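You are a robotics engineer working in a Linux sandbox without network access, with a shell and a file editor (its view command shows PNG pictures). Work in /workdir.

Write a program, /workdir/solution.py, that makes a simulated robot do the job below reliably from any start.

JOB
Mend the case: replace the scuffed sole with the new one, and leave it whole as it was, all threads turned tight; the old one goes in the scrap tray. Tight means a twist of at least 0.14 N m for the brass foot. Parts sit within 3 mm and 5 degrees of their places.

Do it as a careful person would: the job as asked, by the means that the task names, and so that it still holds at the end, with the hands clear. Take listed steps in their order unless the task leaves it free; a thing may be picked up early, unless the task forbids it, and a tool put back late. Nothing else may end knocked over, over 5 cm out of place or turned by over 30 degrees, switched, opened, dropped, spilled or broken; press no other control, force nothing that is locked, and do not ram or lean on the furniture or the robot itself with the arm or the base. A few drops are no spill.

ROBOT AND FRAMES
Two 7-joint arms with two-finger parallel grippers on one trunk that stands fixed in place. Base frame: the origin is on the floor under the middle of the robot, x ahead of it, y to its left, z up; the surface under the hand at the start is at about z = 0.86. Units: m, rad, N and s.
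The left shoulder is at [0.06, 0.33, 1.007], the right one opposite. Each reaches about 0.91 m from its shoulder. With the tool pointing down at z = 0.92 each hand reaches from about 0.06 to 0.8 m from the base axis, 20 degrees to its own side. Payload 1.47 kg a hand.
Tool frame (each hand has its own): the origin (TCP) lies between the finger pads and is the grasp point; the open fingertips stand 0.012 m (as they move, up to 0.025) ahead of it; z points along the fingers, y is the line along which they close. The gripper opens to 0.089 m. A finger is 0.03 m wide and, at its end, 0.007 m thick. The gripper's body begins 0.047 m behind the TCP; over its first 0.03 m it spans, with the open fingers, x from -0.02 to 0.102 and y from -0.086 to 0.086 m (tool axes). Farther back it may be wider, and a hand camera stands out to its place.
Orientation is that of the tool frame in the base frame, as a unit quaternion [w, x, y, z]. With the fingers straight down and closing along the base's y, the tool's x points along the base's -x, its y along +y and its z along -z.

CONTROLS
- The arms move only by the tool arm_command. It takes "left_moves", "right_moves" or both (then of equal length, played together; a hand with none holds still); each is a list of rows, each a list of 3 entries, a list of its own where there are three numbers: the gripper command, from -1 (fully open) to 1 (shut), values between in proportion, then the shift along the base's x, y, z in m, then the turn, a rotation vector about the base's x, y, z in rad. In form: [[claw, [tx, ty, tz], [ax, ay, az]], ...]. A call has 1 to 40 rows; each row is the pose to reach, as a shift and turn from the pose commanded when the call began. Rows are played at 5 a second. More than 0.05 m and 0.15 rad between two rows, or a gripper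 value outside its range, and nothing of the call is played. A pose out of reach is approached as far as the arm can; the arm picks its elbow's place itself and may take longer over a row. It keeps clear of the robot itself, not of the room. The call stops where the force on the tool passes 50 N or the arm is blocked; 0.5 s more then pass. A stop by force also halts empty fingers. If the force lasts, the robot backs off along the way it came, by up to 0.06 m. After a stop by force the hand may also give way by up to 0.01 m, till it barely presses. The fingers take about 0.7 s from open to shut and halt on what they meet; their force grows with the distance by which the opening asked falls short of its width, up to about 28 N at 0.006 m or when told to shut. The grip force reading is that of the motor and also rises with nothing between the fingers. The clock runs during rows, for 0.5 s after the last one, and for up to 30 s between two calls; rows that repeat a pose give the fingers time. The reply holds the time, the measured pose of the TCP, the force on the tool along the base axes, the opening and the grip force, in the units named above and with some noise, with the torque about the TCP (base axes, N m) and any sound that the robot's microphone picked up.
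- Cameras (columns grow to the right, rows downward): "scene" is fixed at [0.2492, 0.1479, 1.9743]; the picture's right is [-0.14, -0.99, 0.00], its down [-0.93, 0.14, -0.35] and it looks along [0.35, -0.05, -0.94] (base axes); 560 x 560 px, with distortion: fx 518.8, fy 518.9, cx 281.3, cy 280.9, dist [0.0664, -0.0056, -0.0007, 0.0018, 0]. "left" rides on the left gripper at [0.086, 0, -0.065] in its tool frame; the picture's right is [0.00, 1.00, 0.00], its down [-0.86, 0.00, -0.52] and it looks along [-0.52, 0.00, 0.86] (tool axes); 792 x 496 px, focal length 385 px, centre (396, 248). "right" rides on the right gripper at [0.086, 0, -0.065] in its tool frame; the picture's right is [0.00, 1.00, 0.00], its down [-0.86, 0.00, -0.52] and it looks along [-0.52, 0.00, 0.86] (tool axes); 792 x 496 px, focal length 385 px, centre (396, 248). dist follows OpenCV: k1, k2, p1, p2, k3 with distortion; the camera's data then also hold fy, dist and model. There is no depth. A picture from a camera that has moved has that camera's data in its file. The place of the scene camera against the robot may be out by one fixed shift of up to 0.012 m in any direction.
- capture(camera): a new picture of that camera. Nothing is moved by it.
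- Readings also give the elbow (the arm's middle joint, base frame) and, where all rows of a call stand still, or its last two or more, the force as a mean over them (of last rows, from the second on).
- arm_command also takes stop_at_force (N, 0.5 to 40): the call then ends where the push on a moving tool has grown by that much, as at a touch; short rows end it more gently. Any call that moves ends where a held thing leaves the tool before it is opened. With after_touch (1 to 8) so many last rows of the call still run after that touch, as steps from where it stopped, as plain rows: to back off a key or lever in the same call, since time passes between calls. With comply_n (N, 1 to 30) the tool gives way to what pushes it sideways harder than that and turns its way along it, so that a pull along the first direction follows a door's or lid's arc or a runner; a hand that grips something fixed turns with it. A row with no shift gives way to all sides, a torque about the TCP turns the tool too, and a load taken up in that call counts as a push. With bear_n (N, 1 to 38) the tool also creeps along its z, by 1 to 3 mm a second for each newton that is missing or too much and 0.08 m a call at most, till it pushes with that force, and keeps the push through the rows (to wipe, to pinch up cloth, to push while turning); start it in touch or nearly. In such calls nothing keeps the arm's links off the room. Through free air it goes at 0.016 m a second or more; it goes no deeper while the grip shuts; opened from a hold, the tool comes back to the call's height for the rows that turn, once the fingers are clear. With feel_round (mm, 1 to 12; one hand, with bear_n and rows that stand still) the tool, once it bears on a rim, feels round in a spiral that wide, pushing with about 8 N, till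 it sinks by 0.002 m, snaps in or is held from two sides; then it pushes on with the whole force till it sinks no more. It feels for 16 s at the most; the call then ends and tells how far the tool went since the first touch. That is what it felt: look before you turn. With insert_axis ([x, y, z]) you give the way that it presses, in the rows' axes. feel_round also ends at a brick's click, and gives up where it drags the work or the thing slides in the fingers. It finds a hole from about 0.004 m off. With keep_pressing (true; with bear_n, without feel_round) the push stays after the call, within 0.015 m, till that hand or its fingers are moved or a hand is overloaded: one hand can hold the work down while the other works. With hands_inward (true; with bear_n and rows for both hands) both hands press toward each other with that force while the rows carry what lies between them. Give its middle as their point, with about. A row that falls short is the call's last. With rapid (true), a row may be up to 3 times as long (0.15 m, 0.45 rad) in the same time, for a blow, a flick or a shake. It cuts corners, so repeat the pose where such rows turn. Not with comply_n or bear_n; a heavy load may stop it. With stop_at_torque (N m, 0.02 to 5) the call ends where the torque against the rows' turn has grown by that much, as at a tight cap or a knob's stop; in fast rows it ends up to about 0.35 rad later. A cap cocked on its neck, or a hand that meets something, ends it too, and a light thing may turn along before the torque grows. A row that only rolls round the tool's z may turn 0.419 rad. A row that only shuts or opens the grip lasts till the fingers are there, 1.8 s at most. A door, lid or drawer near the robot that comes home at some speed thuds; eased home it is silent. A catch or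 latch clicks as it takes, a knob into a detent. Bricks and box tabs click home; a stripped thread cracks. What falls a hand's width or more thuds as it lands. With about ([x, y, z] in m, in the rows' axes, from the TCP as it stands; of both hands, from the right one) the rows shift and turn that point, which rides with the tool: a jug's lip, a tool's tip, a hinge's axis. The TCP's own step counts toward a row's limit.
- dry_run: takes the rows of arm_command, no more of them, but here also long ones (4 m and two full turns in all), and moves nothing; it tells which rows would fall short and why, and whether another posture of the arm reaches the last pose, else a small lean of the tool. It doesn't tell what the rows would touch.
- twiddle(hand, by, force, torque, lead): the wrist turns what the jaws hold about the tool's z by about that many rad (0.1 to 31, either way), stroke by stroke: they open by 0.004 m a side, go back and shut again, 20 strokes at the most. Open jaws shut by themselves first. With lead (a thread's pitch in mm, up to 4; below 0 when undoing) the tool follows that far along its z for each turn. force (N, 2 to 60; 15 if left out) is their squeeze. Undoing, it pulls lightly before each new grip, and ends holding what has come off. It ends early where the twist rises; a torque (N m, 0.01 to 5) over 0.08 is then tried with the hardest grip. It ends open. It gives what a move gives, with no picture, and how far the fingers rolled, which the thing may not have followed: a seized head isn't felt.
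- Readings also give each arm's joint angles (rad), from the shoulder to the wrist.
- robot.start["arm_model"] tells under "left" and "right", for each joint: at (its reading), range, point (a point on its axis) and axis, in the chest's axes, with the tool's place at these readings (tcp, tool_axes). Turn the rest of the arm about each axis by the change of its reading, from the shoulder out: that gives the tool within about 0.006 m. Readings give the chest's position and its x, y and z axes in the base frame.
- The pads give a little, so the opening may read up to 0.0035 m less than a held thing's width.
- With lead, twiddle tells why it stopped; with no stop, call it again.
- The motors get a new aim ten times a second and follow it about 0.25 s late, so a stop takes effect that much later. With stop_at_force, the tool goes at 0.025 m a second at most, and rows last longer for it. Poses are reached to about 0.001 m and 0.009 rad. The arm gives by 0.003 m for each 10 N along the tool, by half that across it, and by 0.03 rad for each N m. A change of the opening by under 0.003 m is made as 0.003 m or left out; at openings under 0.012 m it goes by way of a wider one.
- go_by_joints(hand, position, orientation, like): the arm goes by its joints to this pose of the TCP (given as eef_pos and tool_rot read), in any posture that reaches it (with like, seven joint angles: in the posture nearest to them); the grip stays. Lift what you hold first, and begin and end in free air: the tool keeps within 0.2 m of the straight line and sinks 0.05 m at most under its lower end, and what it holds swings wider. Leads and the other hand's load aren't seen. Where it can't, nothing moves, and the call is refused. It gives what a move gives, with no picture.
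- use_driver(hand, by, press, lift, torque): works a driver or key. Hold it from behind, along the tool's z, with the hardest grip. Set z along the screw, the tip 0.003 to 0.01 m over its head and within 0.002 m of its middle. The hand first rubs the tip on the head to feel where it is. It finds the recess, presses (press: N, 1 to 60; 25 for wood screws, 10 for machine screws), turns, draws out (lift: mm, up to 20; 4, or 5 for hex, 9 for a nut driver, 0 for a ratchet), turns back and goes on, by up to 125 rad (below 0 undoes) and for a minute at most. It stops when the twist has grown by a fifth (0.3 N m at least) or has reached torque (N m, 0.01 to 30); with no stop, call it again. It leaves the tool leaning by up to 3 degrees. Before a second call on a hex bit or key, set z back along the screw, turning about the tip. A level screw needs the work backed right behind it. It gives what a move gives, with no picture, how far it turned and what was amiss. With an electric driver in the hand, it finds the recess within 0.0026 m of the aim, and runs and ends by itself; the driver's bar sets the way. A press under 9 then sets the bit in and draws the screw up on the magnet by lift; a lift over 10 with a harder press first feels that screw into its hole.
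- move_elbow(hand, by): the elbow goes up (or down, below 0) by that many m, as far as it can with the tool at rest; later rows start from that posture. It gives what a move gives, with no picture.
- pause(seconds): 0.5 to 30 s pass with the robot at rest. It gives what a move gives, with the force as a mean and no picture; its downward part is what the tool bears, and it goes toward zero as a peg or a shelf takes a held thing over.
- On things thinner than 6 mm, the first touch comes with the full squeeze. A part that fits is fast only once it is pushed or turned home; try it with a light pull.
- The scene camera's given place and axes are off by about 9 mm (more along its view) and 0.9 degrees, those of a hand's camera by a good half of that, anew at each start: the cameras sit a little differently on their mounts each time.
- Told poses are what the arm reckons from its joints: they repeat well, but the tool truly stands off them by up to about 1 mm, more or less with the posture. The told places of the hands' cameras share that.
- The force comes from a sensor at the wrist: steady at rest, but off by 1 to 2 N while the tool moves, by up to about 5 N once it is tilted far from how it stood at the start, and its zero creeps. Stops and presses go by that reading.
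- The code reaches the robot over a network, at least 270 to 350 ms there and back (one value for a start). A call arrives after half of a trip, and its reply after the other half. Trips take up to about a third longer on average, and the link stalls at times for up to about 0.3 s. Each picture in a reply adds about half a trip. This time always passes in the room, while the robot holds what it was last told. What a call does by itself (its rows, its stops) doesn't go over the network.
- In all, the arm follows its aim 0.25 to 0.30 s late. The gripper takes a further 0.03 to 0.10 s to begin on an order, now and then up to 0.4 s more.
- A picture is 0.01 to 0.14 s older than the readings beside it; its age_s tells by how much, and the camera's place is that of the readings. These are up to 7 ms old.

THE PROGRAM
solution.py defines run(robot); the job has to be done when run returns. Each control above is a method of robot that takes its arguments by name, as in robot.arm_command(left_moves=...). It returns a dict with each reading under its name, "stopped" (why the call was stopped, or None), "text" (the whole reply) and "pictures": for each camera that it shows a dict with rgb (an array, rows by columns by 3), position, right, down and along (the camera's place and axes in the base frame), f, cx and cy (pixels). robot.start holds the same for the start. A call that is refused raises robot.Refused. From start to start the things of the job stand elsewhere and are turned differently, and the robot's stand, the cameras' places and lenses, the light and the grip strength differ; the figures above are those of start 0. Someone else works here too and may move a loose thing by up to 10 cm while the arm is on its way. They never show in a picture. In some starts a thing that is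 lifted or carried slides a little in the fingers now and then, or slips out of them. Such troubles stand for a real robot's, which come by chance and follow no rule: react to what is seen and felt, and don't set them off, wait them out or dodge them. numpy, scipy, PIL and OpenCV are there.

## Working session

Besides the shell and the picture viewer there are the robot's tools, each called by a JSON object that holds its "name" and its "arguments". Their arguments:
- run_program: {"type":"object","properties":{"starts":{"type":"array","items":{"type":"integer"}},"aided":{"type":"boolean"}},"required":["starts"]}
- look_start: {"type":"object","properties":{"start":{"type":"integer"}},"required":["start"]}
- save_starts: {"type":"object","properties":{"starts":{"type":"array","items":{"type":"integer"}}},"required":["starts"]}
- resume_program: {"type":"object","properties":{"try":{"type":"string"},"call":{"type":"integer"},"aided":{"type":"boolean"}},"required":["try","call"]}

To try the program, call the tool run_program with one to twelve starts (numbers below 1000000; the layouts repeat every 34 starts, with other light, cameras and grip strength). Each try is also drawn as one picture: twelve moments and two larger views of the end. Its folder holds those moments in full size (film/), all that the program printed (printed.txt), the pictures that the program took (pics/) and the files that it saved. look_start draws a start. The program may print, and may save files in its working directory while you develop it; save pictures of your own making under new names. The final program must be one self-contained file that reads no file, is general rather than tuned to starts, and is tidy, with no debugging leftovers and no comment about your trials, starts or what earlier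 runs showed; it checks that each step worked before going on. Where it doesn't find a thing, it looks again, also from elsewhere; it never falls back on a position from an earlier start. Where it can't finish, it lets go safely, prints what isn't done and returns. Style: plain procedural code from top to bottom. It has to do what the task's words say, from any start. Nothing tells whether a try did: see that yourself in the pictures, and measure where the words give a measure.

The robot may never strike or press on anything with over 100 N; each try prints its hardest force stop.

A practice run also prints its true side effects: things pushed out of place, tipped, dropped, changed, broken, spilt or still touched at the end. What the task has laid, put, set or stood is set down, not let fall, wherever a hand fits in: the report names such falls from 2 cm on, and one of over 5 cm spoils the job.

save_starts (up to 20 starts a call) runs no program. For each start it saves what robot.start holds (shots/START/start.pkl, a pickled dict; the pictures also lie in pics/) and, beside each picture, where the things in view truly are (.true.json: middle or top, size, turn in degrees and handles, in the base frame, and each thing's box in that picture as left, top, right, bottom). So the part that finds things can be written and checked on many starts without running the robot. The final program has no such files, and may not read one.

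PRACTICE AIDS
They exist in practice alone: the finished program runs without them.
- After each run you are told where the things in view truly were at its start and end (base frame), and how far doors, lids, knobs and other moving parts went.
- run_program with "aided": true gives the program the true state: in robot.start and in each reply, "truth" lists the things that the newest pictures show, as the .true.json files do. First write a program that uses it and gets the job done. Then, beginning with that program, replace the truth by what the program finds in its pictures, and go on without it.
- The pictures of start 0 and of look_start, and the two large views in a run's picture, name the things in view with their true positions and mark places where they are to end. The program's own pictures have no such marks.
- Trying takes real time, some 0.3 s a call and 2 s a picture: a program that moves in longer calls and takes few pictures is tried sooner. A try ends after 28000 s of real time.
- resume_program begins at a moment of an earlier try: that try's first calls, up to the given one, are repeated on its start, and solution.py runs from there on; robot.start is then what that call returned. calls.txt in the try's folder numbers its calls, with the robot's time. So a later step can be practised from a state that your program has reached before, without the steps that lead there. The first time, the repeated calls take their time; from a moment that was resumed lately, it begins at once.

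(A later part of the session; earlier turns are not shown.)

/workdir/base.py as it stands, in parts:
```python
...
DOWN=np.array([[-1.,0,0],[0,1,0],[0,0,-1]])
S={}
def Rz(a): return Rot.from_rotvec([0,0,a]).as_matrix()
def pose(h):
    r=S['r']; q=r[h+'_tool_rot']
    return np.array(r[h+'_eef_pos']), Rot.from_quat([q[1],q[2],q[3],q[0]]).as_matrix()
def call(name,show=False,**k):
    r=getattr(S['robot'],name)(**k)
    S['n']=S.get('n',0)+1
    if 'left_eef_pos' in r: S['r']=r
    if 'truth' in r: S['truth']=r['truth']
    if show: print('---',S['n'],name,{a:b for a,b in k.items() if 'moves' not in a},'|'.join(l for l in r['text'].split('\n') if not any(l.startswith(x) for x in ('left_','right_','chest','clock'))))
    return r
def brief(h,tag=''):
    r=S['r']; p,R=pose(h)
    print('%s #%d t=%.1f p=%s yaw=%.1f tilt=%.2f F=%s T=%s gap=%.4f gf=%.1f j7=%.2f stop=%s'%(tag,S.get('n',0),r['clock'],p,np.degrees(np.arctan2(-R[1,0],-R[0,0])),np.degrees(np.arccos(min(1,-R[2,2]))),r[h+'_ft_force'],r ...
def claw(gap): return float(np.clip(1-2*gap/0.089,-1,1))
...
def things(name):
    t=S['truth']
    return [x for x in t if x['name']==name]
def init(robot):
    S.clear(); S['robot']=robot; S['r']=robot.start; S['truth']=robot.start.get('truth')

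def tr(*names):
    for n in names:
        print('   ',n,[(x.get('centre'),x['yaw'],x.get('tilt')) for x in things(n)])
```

```bash
cd /workdir; cat > vis.py <<'E'
import numpy as np, cv2, json, pickle, glob
def load(path):
    d=json.load(open(path[:-4]+'.json'))
    for k in ('position','right','down','along'): d[k]=np.array(d[k])
    d['rgb']=cv2.imread(path)[:,:,::-1].copy()
    return d
def proj(p,P):
    Q=(np.asarray(P)-p['position'])@np.array([p['right'],p['down'],p['along']]).T
    x=Q[...,0]/Q[...,2]; y=Q[...,1]/Q[...,2]
    if 'dist' in p:
        k1,k2,p1,p2,k3=p['dist']; r=x*x+y*y; s=1+k1*r+k2*r*r+k3*r**3
        x,y=x*s+2*p1*x*y+p2*(r+2*x*x), y*s+p1*(r+2*y*y)+2*p2*x*y
    return np.stack([p['cx']+p['f']*x,p['cy']+p.get('fy',p['f'])*y],-1)
def ortho(p,z,x0,x1,y0,y1,res):
    X,Y=np.meshgrid(np.arange(x1,x0,-res),np.arange(y1,y0,-res),indexing='ij')
    uv=proj(p,np.stack([X,Y,X*0+z],-1)).astype(np.float32)
    return cv2.remap(p['rgb'],uv[...,0],uv[...,1],cv2.INTER_LINEAR)
E
python3 -c "
from vis import *
ims=[]
for s in [0,4,13,11,27,28,29,24,33]:
    p=pickle.load(open(f'shots/{s}/start.pkl','rb'))['pictures']['scene']
    im=ortho(p,.86,0,1.0,-.6,.9,.003)[:,:,::-1].copy()
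    for x in np.arange(0.1,1,.1):
        v=int((1-x)/.003); cv2.line(im,(0,v),(600,v),(255,255,0),1); cv2.putText(im,'%.1f'%x,(0,v),0,.4,(255,255,255))
    for y in np.arange(-.4,.9,.2):
        u=int((.9-y)/.003); cv2.line(im,(u,0),(u,400),(255,255,0),1); cv2.putText(im,'%.1f'%y,(u,12),0,.4,(255,255,255))
    cv2.putText(im,str(s),(30,40),0,1,(0,0,255),2)
    ims.append(im)
cv2.imwrite('pics/z.png',np.vstack([np.hstack(ims[i:i+3]) for i in (0,3,6)]))
"; grep -o "stopped in row 9.*" runs/006_start0/printed.txt | head -1
```

```text
stopped in row 9 (left hand): the force on the tool changed by as much as was asked; the commanded pose now lies on the row's line, as far along as the tool got
```

View /workdir/pics/z.png

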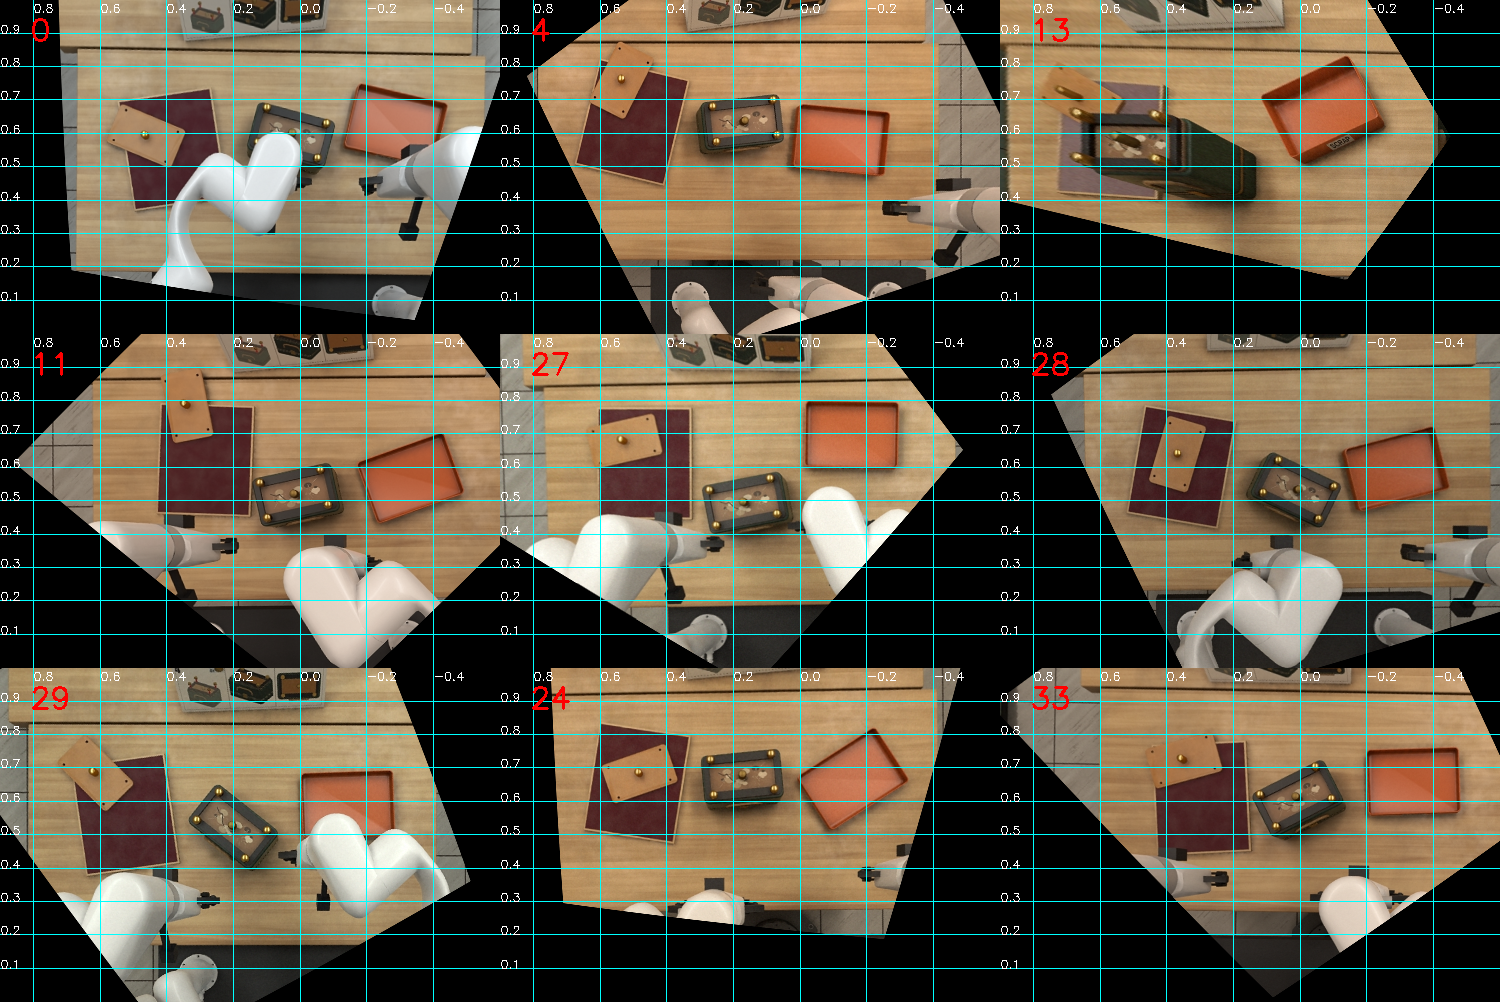

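```bash
cd /workdir; cat >> base.py <<'E'
SH={'left':np.array([0.06,0.33]),'right':np.array([0.06,-0.33])}
def az(h,p): d=np.array(p[:2])-SH[h]; return np.arctan2(d[1],d[0])
def yaw_of(R): return np.arctan2(-R[1,0],-R[0,0])
def wrap(a): return (a+np.pi)%(2*np.pi)-np.pi
def roll(h): return S['r'][h+'_joint angles'][6]*(1 if h=='left' else -1)
def plan(h,p,yaw):
    p0,R0=pose(h)
    dy=wrap(yaw-yaw_of(R0)); da=az(h,p)-az(h,p0)
    j=roll(h)+dy-da
    dy+=wrap(j)-j
    tilt=Rot.from_matrix(Rz(yaw_of(R0))@DOWN@R0.T)
    return np.array(p)-p0,dy,tilt
def rows_for(pl,n,g):
    d,dy,tilt=pl; out=[]
    for i in range(1,n+1):
        s=i/n
        w=(Rot.from_rotvec([0,0,dy*s])*Rot.from_rotvec(tilt.as_rotvec()*s)).as_rotvec()
        out.append([g,(d*s).tolist(),w.tolist()])
    return out
def move(targets,step=0.045,astep=0.14,hold=0,rapid=False,**k):
    pls={h:plan(h,t[0],t[1]) for h,t in targets.items()}
    if rapid: step,astep=0.1,0.4; k['rapid']=True
    n=max(max(1,int(np.ceil(max(np.linalg.norm(pl[0])/step,(abs(pl[1])+pl[2].magnitude())/astep)))) for pl in pls.values())
    for h,t in targets.items():
        if len(t)>2: S['g'+h]=t[2]
    rows={h+'_moves':rows_for(pl,n,S.get('g'+h,-1)) for h,pl in pls.items()}
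    if n>38:
        call('arm_command',**{a:b[:30] for a,b in rows.items()},**k)
        return move(targets,step,astep,hold,rapid,**k)
    return call('arm_command',**{a:b+[b[-1]]*hold for a,b in rows.items()},**k)
def snap(cam,tag):
    r=call('capture',camera=cam)
    p=dict(r['pictures'][cam]); p['truth']=r.get('truth'); p['tool']=pose(cam) if cam!='scene' else None; p['gap']=S['r'].get(cam+'_finger_gap')
    S['k']=S.get('k',0)+1
    pickle.dump(p,open('%02d_%s_%s.pkl'%(S['k'],tag,cam),'wb'))
    return p
def spin(h,ang,g,dz=0,per=0.41,hold=0):
    n=int(np.ceil(abs(ang)/per)); ax=-pose(h)[1][:,2]
    return [[g,(ax*dz*i/n).tolist(),(ax*ang*i/n).tolist()] for i in list(range(1,n+1))+[n]*hold]
E
cat > e1.py <<'E'
def run(robot):
    init(robot); t0=time.time(); print('wall',t0)
    T=lambda tag:print(tag,'real %.0f sim %.0f'%(time.time()-t0,S['r']['clock']))
    move({'left':([0.22,0.36,1.25],0.7),'right':([0.22,-0.2,1.25],-0.0)}); brief('left'); brief('right')
    snap('left','near'); snap('right','near')
    move({'left':([0.48,0.42,1.2],0.7),'right':([0.48,-0.15,1.2],-0.0)}); brief('left'); brief('right')
    snap('left','far'); snap('right','far'); snap('scene','far'); T('survey')
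    g=things('guard rim')[0]; F=np.array([x['centre'] for x in things('brass foot')]); c=F.mean(0); a=np.radians(g['yaw'])
    move({'left':([c[0]-0.03,c[1],1.12],a+np.pi/2),'right':([0.3,-0.4,1.15],-0.6)}); brief('left'); brief('right')
    snap('left','cal')
    move({'left':([c[0],c[1],1.05],a+np.pi/2)},hold=1); brief('left')
    snap('left','cal')
    sgn=-np.sign(roll('left'))
    for i in range(3):
        call('arm_command',left_moves=spin('left',sgn*np.pi/2,-1,hold=1)); brief('left')
        snap('left','cal')
    T('cal')
    f=F[np.argmin(np.linalg.norm(F[:,:2]-SH['left'],axis=1))]
    move({'left':([f[0],f[1],1.03],az('left',f)+np.pi,claw(0.034))},rapid=True); brief('left')
    snap('left','foot')
    move({'left':([f[0],f[1],0.998],az('left',f)+np.pi)},step=0.01,hold=1); brief('left')
    snap('left','foot')
    call('arm_command',left_moves=[[1,[0,0,0],[0,0,0]]]*2); brief('left','shut')
    for i in range(8):
        call('arm_command',left_moves=spin('left',0.04,1,hold=1)); brief('left','undo')
    T('undo')
    try:
        call('arm_command',left_moves=spin('left',2.0,1,dz=0.0003,hold=1)); brief('left','fast')
    except robot.Refused as e: print('refused',e); call('arm_command',left_moves=spin('left',2.0,1,hold=1)); brief('left','fast')
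    call('arm_command',left_moves=spin('left',-1.8,1,hold=1)); brief('left','back')
    for i in range(24):
        r=call('arm_command',left_moves=spin('left',-0.05,1,hold=1)); brief('left','tight')
        print([l for l in r['text'].split('\n') if not l.startswith(('left','right','chest','clock'))])
    snap('left','end'); tr('brass foot','guard rim'); T('end')
E
cat base.py e1.py > solution.py
```

```text
(no output)
```

{"name": "run_program", "arguments": {"starts": [13,32,4], "aided": true}}

```text
start 13: the program ran to its end; ended at 71 s after 57 calls; force stops 0; side effects: vanity foot is still touched; picture: runs/007_start13/film.png
truly, at the start (base frame, m): green vanity case middle [0.452, 0.215, 0.92], turned -90.0 degrees; new sole middle [0.661, 0.574, 0.882], turned -120.0 degrees; guard rim middle [0.456, 0.215, 0.968], turned -90.0 degrees; brass foot middle [0.409, 0.297, 0.98], turned -90.0 degrees; brass foot middle [0.408, 0.133, 0.98], turned -90.0 degrees; brass foot middle [0.504, 0.297, 0.98], turned -90.0 degrees; brass foot middle [0.503, 0.133, 0.98], turned -90.0 degrees; scuffed sole middle [0.456, 0.215, 0.974], turned -90.0 degrees; scrap tray top [0.633, -0.11, 0.863], turned -64.0 degrees; repair board middle [0.555, 0.505, 0.864], turned -93.0 degrees; scrap tray middle [0.633, -0.11, 0.875], turned -64.0 degrees
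truly, at the end (base frame, m): green vanity case middle [0.452, 0.215, 0.92], turned -90.0 degrees; new sole middle [0.661, 0.574, 0.882], turned -120.0 degrees; guard rim middle [0.456, 0.215, 0.968], turned -90.0 degrees; brass foot middle [0.409, 0.297, 0.98], turned -93.0 degrees; brass foot middle [0.408, 0.133, 0.98], turned -90.0 degrees; brass foot middle [0.504, 0.297, 0.98], turned -90.0 degrees; brass foot middle [0.503, 0.133, 0.98], turned -90.0 degrees; scuffed sole middle [0.456, 0.215, 0.974], turned -90.0 degrees; scrap tray top [0.633, -0.11, 0.863], turned -64.0 degrees; repair board middle [0.555, 0.505, 0.864], turned -93.0 degrees
[0.4091 0.2972 0.9979] yaw=178.6 tilt=0.23 F=[-0.4, 0.3, 0.4] T=[-0.13, 0.01, 0.14] gap=0.0221 gf=27.1 j7=0.38 stop=None
[]
tight #42 t=53.2 p=[0.4092 0.2972 0.9978] yaw=175.9 tilt=0.11 F=[0.0, 0.1, 0.2] T=[-0.17, -0.06, 0.14] gap=0.0221 gf=27.9 j7=0.33 stop=None
[]
tight #43 t=54.5 p=[0.4093 0.2972 0.9978] yaw=172.8 tilt=0.26 F=[0.1, -0.1, -0.1] T=[0.05, -0.04, 0.12] gap=0.0221 gf=27.9 j7=0.28 stop=None
[]
tight #44 t=55.7 p=[0.4092 0.2972 0.9978] yaw=170.2 tilt=0.23 F=[-0.2, 0.5, 0.2] T=[0.01, -0.03, 0.11] gap=0.0218 gf=28.2 j7=0.24 stop=None
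[]
tight #45 t=56.9 p=[0.4091 0.2972 0.9978] yaw=167.3 tilt=0.23 F=[0.0, 0.6, 0.6] T=[-0.07, -0.02, 0.04] gap=0.0218 gf=27.6 j7=0.19 stop=None
[]
tight #46 t=58.1 p=[0.4092 0.2972 0.9978] yaw=164.4 tilt=0.23 F=[-0.2, 0.1, -0.1] T=[0.01, -0.04, 0.12] gap=0.0211 gf=27.8 j7=0.15 stop=None
[]
tight #47 t=59.3 p=[0.4092 0.2973 0.9977] yaw=161.8 tilt=0.23 F=[-0.1, -0.1, -0.1] T=[-0.07, -0.01, 0.22] gap=0.0211 gf=28.3 j7=0.11 stop=None
[]
tight #48 t=60.5 p=[0.4092 0.2973 0.9977] yaw=159.1 tilt=0.23 F=[-0.2, 0.2, 0.1] T=[-0.12, 0.04, 0.22] gap=0.0218 gf=27.7 j7=0.07 stop=None
[]
tight #49 t=61.7 p=[0.4092 0.2973 0.9977] yaw=156.1 tilt=0.26 F=[-0.4, -0.1, 0.3] T=[0.03, -0.09, 0.15] gap=0.0218 gf=28.0 j7=0.02 stop=None
[]
tight #50 t=63.0 p=[0.4096 0.2976 0.9977] yaw=153.2 tilt=0.23 F=[-1.0, 1.9, 0.4] T=[-0.04, 0.08, 0.23] gap=0.0221 gf=28.0 j7=-0.03 stop=None
[]
tight #51 t=64.2 p=[0.4097 0.2975 0.9978] yaw=150.5 tilt=0.36 F=[0.6, 3.0, 0.2] T=[0.04, -0.04, 0.23] gap=0.0221 gf=28.2 j7=-0.07 stop=None
[]
tight #52 t=65.4 p=[0.4098 0.2975 0.9978] yaw=147.4 tilt=0.23 F=[0.8, 2.9, 0.3] T=[0.02, 0.02, 0.14] gap=0.0221 gf=27.7 j7=-0.11 stop=None
[]
tight #53 t=66.6 p=[0.41   0.2973 0.9978] yaw=144.5 tilt=0.26 F=[0.9, 3.0, 0.2] T=[-0.06, 0.01, 0.16] gap=0.0221 gf=28.1 j7=-0.15 stop=None
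[]
tight #54 t=67.8 p=[0.41   0.297  0.9979] yaw=141.6 tilt=0.16 F=[2.0, 2.6, 0.2] T=[-0.05, 0.07, 0.11] gap=0.0221 gf=27.7 j7=-0.20 stop=None
[]
tight #55 t=69.0 p=[0.4097 0.2972 0.9979] yaw=138.5 tilt=0.32 F=[-0.1, 0.7, -0.2] T=[-0.1, -0.02, 0.06] gap=0.0218 gf=28.2 j7=-0.25 stop=None
[]
tight #56 t=70.2 p=[0.4094 0.2972 0.9978] yaw=135.6 tilt=0.26 F=[1.8, 2.4, -0.1] T=[0.09, -0.07, 0.07] gap=0.0218 gf=27.8 j7=-0.29 stop=None
[]
    brass foot [([0.409, 0.297, 0.98], -93.0, 0), ([0.408, 0.133, 0.98], -90.0, 0), ([0.504, 0.297, 0.98], -90.0, 0), ([0.503, 0.133, 0.98], -90.0, 0)]
    guard rim [([0.456, 0.215, 0.968], -90.0, 0)]
end real 146 sim 70

start 32: the program ran to its end; ended at 81 s after 58 calls; force stops 0; side effects: vanity foot is still touched; picture: runs/007_start32/film.png
truly, at the start (base frame, m): green vanity case middle [0.572, 0.095, 0.92], turned -93.0 degrees; new sole middle [0.83, 0.462, 0.882], turned 144.0 degrees; guard rim middle [0.576, 0.095, 0.968], turned -93.0 degrees; brass foot middle [0.533, 0.179, 0.98], turned -93.0 degrees; brass foot middle [0.524, 0.016, 0.98], turned -93.0 degrees; brass foot middle [0.628, 0.175, 0.98], turned -93.0 degrees; brass foot middle [0.619, 0.011, 0.98], turned -93.0 degrees; scuffed sole middle [0.576, 0.095, 0.974], turned -93.0 degrees; scrap tray top [0.757, -0.202, 0.863], turned -62.0 degrees
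truly, at the end (base frame, m): green vanity case middle [0.571, 0.094, 0.92], turned -93.0 degrees; new sole middle [0.83, 0.462, 0.882], turned 144.0 degrees; guard rim middle [0.576, 0.094, 0.968], turned -93.0 degrees; brass foot middle [0.532, 0.178, 0.98], turned -95.0 degrees; brass foot middle [0.627, 0.174, 0.98], turned -93.0 degrees; scuffed sole middle [0.576, 0.094, 0.974], turned -93.0 degrees; scrap tray top [0.757, -0.202, 0.863], turned -62.0 degrees; repair board middle [0.664, 0.418, 0.864], turned -88.0 degrees
[]
tight #42 t=61.3 p=[0.5326 0.1788 0.9981] yaw=166.9 tilt=0.36 F=[-2.0, 1.9, 0.8] T=[0.04, 0.07, 0.17] gap=0.0212 gf=28.2 j7=0.45 stop=None
[]
tight #43 t=62.6 p=[0.5328 0.1787 0.9981] yaw=164.1 tilt=0.32 F=[0.1, 0.3, -0.2] T=[0.01, 0.01, 0.2] gap=0.0212 gf=27.5 j7=0.41 stop=None
[]
tight #44 t=63.9 p=[0.5325 0.1788 0.9981] yaw=161.4 tilt=0.26 F=[1.9, 1.6, -0.1] T=[-0.01, 0.02, 0.17] gap=0.0216 gf=28.0 j7=0.37 stop=None
[]
tight #45 t=65.2 p=[0.5327 0.1787 0.9981] yaw=158.5 tilt=0.11 F=[-1.0, 2.7, 0.6] T=[0.1, -0.07, 0.24] gap=0.0216 gf=27.7 j7=0.33 stop=None
[]
tight #46 t=66.5 p=[0.5326 0.1787 0.9981] yaw=155.8 tilt=0.34 F=[0.0, 0.8, 0.2] T=[0.0, 0.1, 0.25] gap=0.0216 gf=27.6 j7=0.29 stop=None
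[]
tight #47 t=67.8 p=[0.5326 0.1788 0.9981] yaw=152.8 tilt=0.36 F=[-0.3, 0.0, 0.0] T=[0.1, -0.02, 0.19] gap=0.0216 gf=28.6 j7=0.24 stop=None
[]
tight #48 t=69.1 p=[0.5326 0.1788 0.9981] yaw=149.9 tilt=0.36 F=[0.2, -0.3, 0.0] T=[-0.01, 0.02, 0.24] gap=0.0220 gf=27.7 j7=0.20 stop=None
[]
tight #49 t=70.3 p=[0.5327 0.1788 0.998 ] yaw=146.8 tilt=0.23 F=[-2.3, 2.0, 0.9] T=[0.04, 0.03, 0.18] gap=0.0220 gf=28.1 j7=0.15 stop=None
[]
tight #50 t=71.7 p=[0.5324 0.179  0.998 ] yaw=144.0 tilt=0.34 F=[-1.5, 2.2, 0.5] T=[0.13, 0.04, 0.14] gap=0.0220 gf=28.2 j7=0.11 stop=None
[]
tight #51 t=73.0 p=[0.5329 0.1787 0.998 ] yaw=141.0 tilt=0.16 F=[-0.7, 2.4, 0.2] T=[-0.05, 0.08, 0.12] gap=0.0220 gf=27.5 j7=0.07 stop=None
[]
tight #52 t=74.3 p=[0.5326 0.1789 0.998 ] yaw=138.1 tilt=0.23 F=[1.4, 2.4, 0.0] T=[0.05, 0.0, 0.13] gap=0.0216 gf=28.3 j7=0.02 stop=None
[]
tight #53 t=75.6 p=[0.5327 0.1787 0.998 ] yaw=135.3 tilt=0.69 F=[2.5, 1.5, -0.1] T=[0.13, -0.06, 0.03] gap=0.0216 gf=28.2 j7=-0.02 stop=None
[]
tight #54 t=76.9 p=[0.5327 0.1789 0.998 ] yaw=132.4 tilt=0.26 F=[-0.3, 3.8, 0.2] T=[0.04, -0.01, 0.06] gap=0.0212 gf=27.6 j7=-0.07 stop=None
[]
tight #55 t=78.2 p=[0.5325 0.179  0.998 ] yaw=129.8 tilt=0.47 F=[1.7, 2.5, -0.2] T=[0.03, -0.02, 0.21] gap=0.0212 gf=28.0 j7=-0.10 stop=None
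[]
tight #56 t=79.4 p=[0.5328 0.1787 0.998 ] yaw=127.1 tilt=0.34 F=[1.9, 1.8, -0.1] T=[0.03, 0.05, 0.24] gap=0.0216 gf=27.5 j7=-0.14 stop=None
[]
tight #57 t=80.7 p=[0.5327 0.1788 0.9981] yaw=124.1 tilt=0.34 F=[0.0, 1.7, 0.5] T=[0.01, 0.13, 0.19] gap=0.0216 gf=28.8 j7=-0.19 stop=None
[]
    brass foot [([0.532, 0.178, 0.98], -95.0, 0), ([0.525, 0.015, 0.98], -93.0, 0), ([0.627, 0.174, 0.98], -93.0, 0), ([0.619, 0.01, 0.98], -93.0, 0)]
    guard rim [([0.576, 0.094, 0.968], -93.0, 0)]
end real 166 sim 81

start 4: the program ran to its end; ended at 74 s after 57 calls; force stops 0; side effects: vanity foot is still touched; picture: runs/007_start4/film.png
truly, at the start (base frame, m): green vanity case middle [0.609, 0.214, 0.92], turned -84.0 degrees; new sole middle [0.758, 0.554, 0.882], turned -27.0 degrees; guard rim middle [0.613, 0.215, 0.968], turned -84.0 degrees; brass foot middle [0.557, 0.291, 0.98], turned -84.0 degrees; brass foot middle [0.575, 0.128, 0.98], turned -84.0 degrees; brass foot middle [0.651, 0.301, 0.98], turned -84.0 degrees; brass foot middle [0.669, 0.138, 0.98], turned -84.0 degrees; scuffed sole middle [0.613, 0.215, 0.974], turned -84.0 degrees; scrap tray top [0.576, -0.098, 0.863], turned -95.0 degrees; scrap tray middle [0.576, -0.098, 0.875], turned -95.0 degrees
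truly, at the end (base frame, m): green vanity case middle [0.609, 0.214, 0.92], turned -84.0 degrees; new sole middle [0.758, 0.554, 0.882], turned -27.0 degrees; guard rim middle [0.613, 0.214, 0.968], turned -84.0 degrees; brass foot middle [0.557, 0.291, 0.98], turned -86.0 degrees; brass foot middle [0.575, 0.128, 0.98], turned -84.0 degrees; brass foot middle [0.652, 0.301, 0.98], turned -84.0 degrees; brass foot middle [0.67, 0.138, 0.98], turned -84.0 degrees; scuffed sole middle [0.613, 0.214, 0.974], turned -84.0 degrees; scrap tray top [0.576, -0.098, 0.863], turned -95.0 degrees; repair board middle [0.633, 0.522, 0.864], turned -103.0 degrees; scrap tray middle [0.576, -0.098, 0.875], turned -95.0 degrees
4 0.9981] yaw=179.8 tilt=0.41 F=[0.1, 0.3, 0.2] T=[-0.06, 0.01, 0.15] gap=0.0212 gf=27.8 j7=-0.36 stop=None
[]
tight #42 t=54.8 p=[0.5577 0.2903 0.9981] yaw=177.1 tilt=0.47 F=[0.3, 0.1, 0.4] T=[-0.04, 0.04, 0.16] gap=0.0212 gf=27.4 j7=-0.40 stop=None
[]
tight #43 t=56.0 p=[0.5577 0.2903 0.9981] yaw=174.3 tilt=0.51 F=[0.3, -0.3, 0.4] T=[0.01, -0.05, 0.18] gap=0.0212 gf=27.6 j7=-0.44 stop=None
[]
tight #44 t=57.4 p=[0.5578 0.2903 0.9981] yaw=171.2 tilt=0.36 F=[0.6, -0.2, 0.0] T=[0.02, -0.05, 0.21] gap=0.0212 gf=28.1 j7=-0.48 stop=None
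[]
tight #45 t=58.7 p=[0.5579 0.2902 0.9981] yaw=168.6 tilt=0.36 F=[0.4, -0.2, -0.1] T=[0.08, -0.07, 0.24] gap=0.0216 gf=28.3 j7=-0.52 stop=None
[]
tight #46 t=60.0 p=[0.5575 0.2902 0.9981] yaw=165.9 tilt=0.36 F=[0.7, -0.2, 0.1] T=[0.0, -0.09, 0.24] gap=0.0216 gf=28.2 j7=-0.56 stop=None
[]
tight #47 t=61.3 p=[0.5576 0.2902 0.9981] yaw=162.6 tilt=0.26 F=[0.4, -0.3, -0.1] T=[0.06, 0.0, 0.28] gap=0.0216 gf=28.4 j7=-0.61 stop=None
[]
tight #48 t=62.6 p=[0.5576 0.2902 0.9981] yaw=160.0 tilt=0.26 F=[-0.3, -0.2, 0.2] T=[-0.01, -0.07, 0.26] gap=0.0220 gf=27.7 j7=-0.65 stop=None
[]
tight #49 t=64.0 p=[0.5576 0.2902 0.998 ] yaw=157.0 tilt=0.26 F=[-0.1, -0.4, -0.1] T=[-0.04, 0.01, 0.19] gap=0.0220 gf=27.9 j7=-0.70 stop=None
[]
tight #50 t=65.3 p=[0.5577 0.2901 0.998 ] yaw=154.0 tilt=0.32 F=[0.2, 0.1, -0.6] T=[-0.14, 0.05, 0.16] gap=0.0220 gf=28.2 j7=-0.74 stop=None
[]
tight #51 t=66.6 p=[0.5574 0.2903 0.9981] yaw=151.0 tilt=0.26 F=[-0.9, -0.3, 0.2] T=[0.0, -0.09, 0.11] gap=0.0220 gf=27.9 j7=-0.78 stop=None
[]
tight #52 t=68.0 p=[0.5574 0.2902 0.9981] yaw=148.4 tilt=0.26 F=[-0.3, -0.1, 0.0] T=[-0.09, 0.03, 0.09] gap=0.0220 gf=28.5 j7=-0.82 stop=None
[]
tight #53 t=69.3 p=[0.5574 0.2902 0.998 ] yaw=145.6 tilt=0.32 F=[-0.4, -0.3, -0.1] T=[0.07, -0.09, 0.11] gap=0.0216 gf=28.3 j7=-0.86 stop=None
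[]
tight #54 t=70.6 p=[0.5575 0.2901 0.998 ] yaw=142.4 tilt=0.41 F=[-0.8, 0.2, 0.1] T=[-0.06, -0.15, 0.08] gap=0.0216 gf=28.4 j7=-0.90 stop=None
[]
tight #55 t=72.0 p=[0.5575 0.2902 0.998 ] yaw=139.6 tilt=0.46 F=[0.1, -0.1, 0.2] T=[-0.11, -0.06, 0.13] gap=0.0212 gf=28.0 j7=-0.95 stop=None
[]
tight #56 t=73.3 p=[0.5575 0.2901 0.998 ] yaw=137.0 tilt=0.36 F=[0.1, -0.5, 0.0] T=[-0.01, -0.03, 0.24] gap=0.0212 gf=27.7 j7=-0.98 stop=None
[]
    brass foot [([0.557, 0.291, 0.98], -86.0, 0), ([0.575, 0.128, 0.98], -84.0, 0), ([0.652, 0.301, 0.98], -84.0, 0), ([0.67, 0.138, 0.98], -84.0, 0)]
    guard rim [([0.613, 0.214, 0.968], -84.0, 0)]
end real 161 sim 73
```

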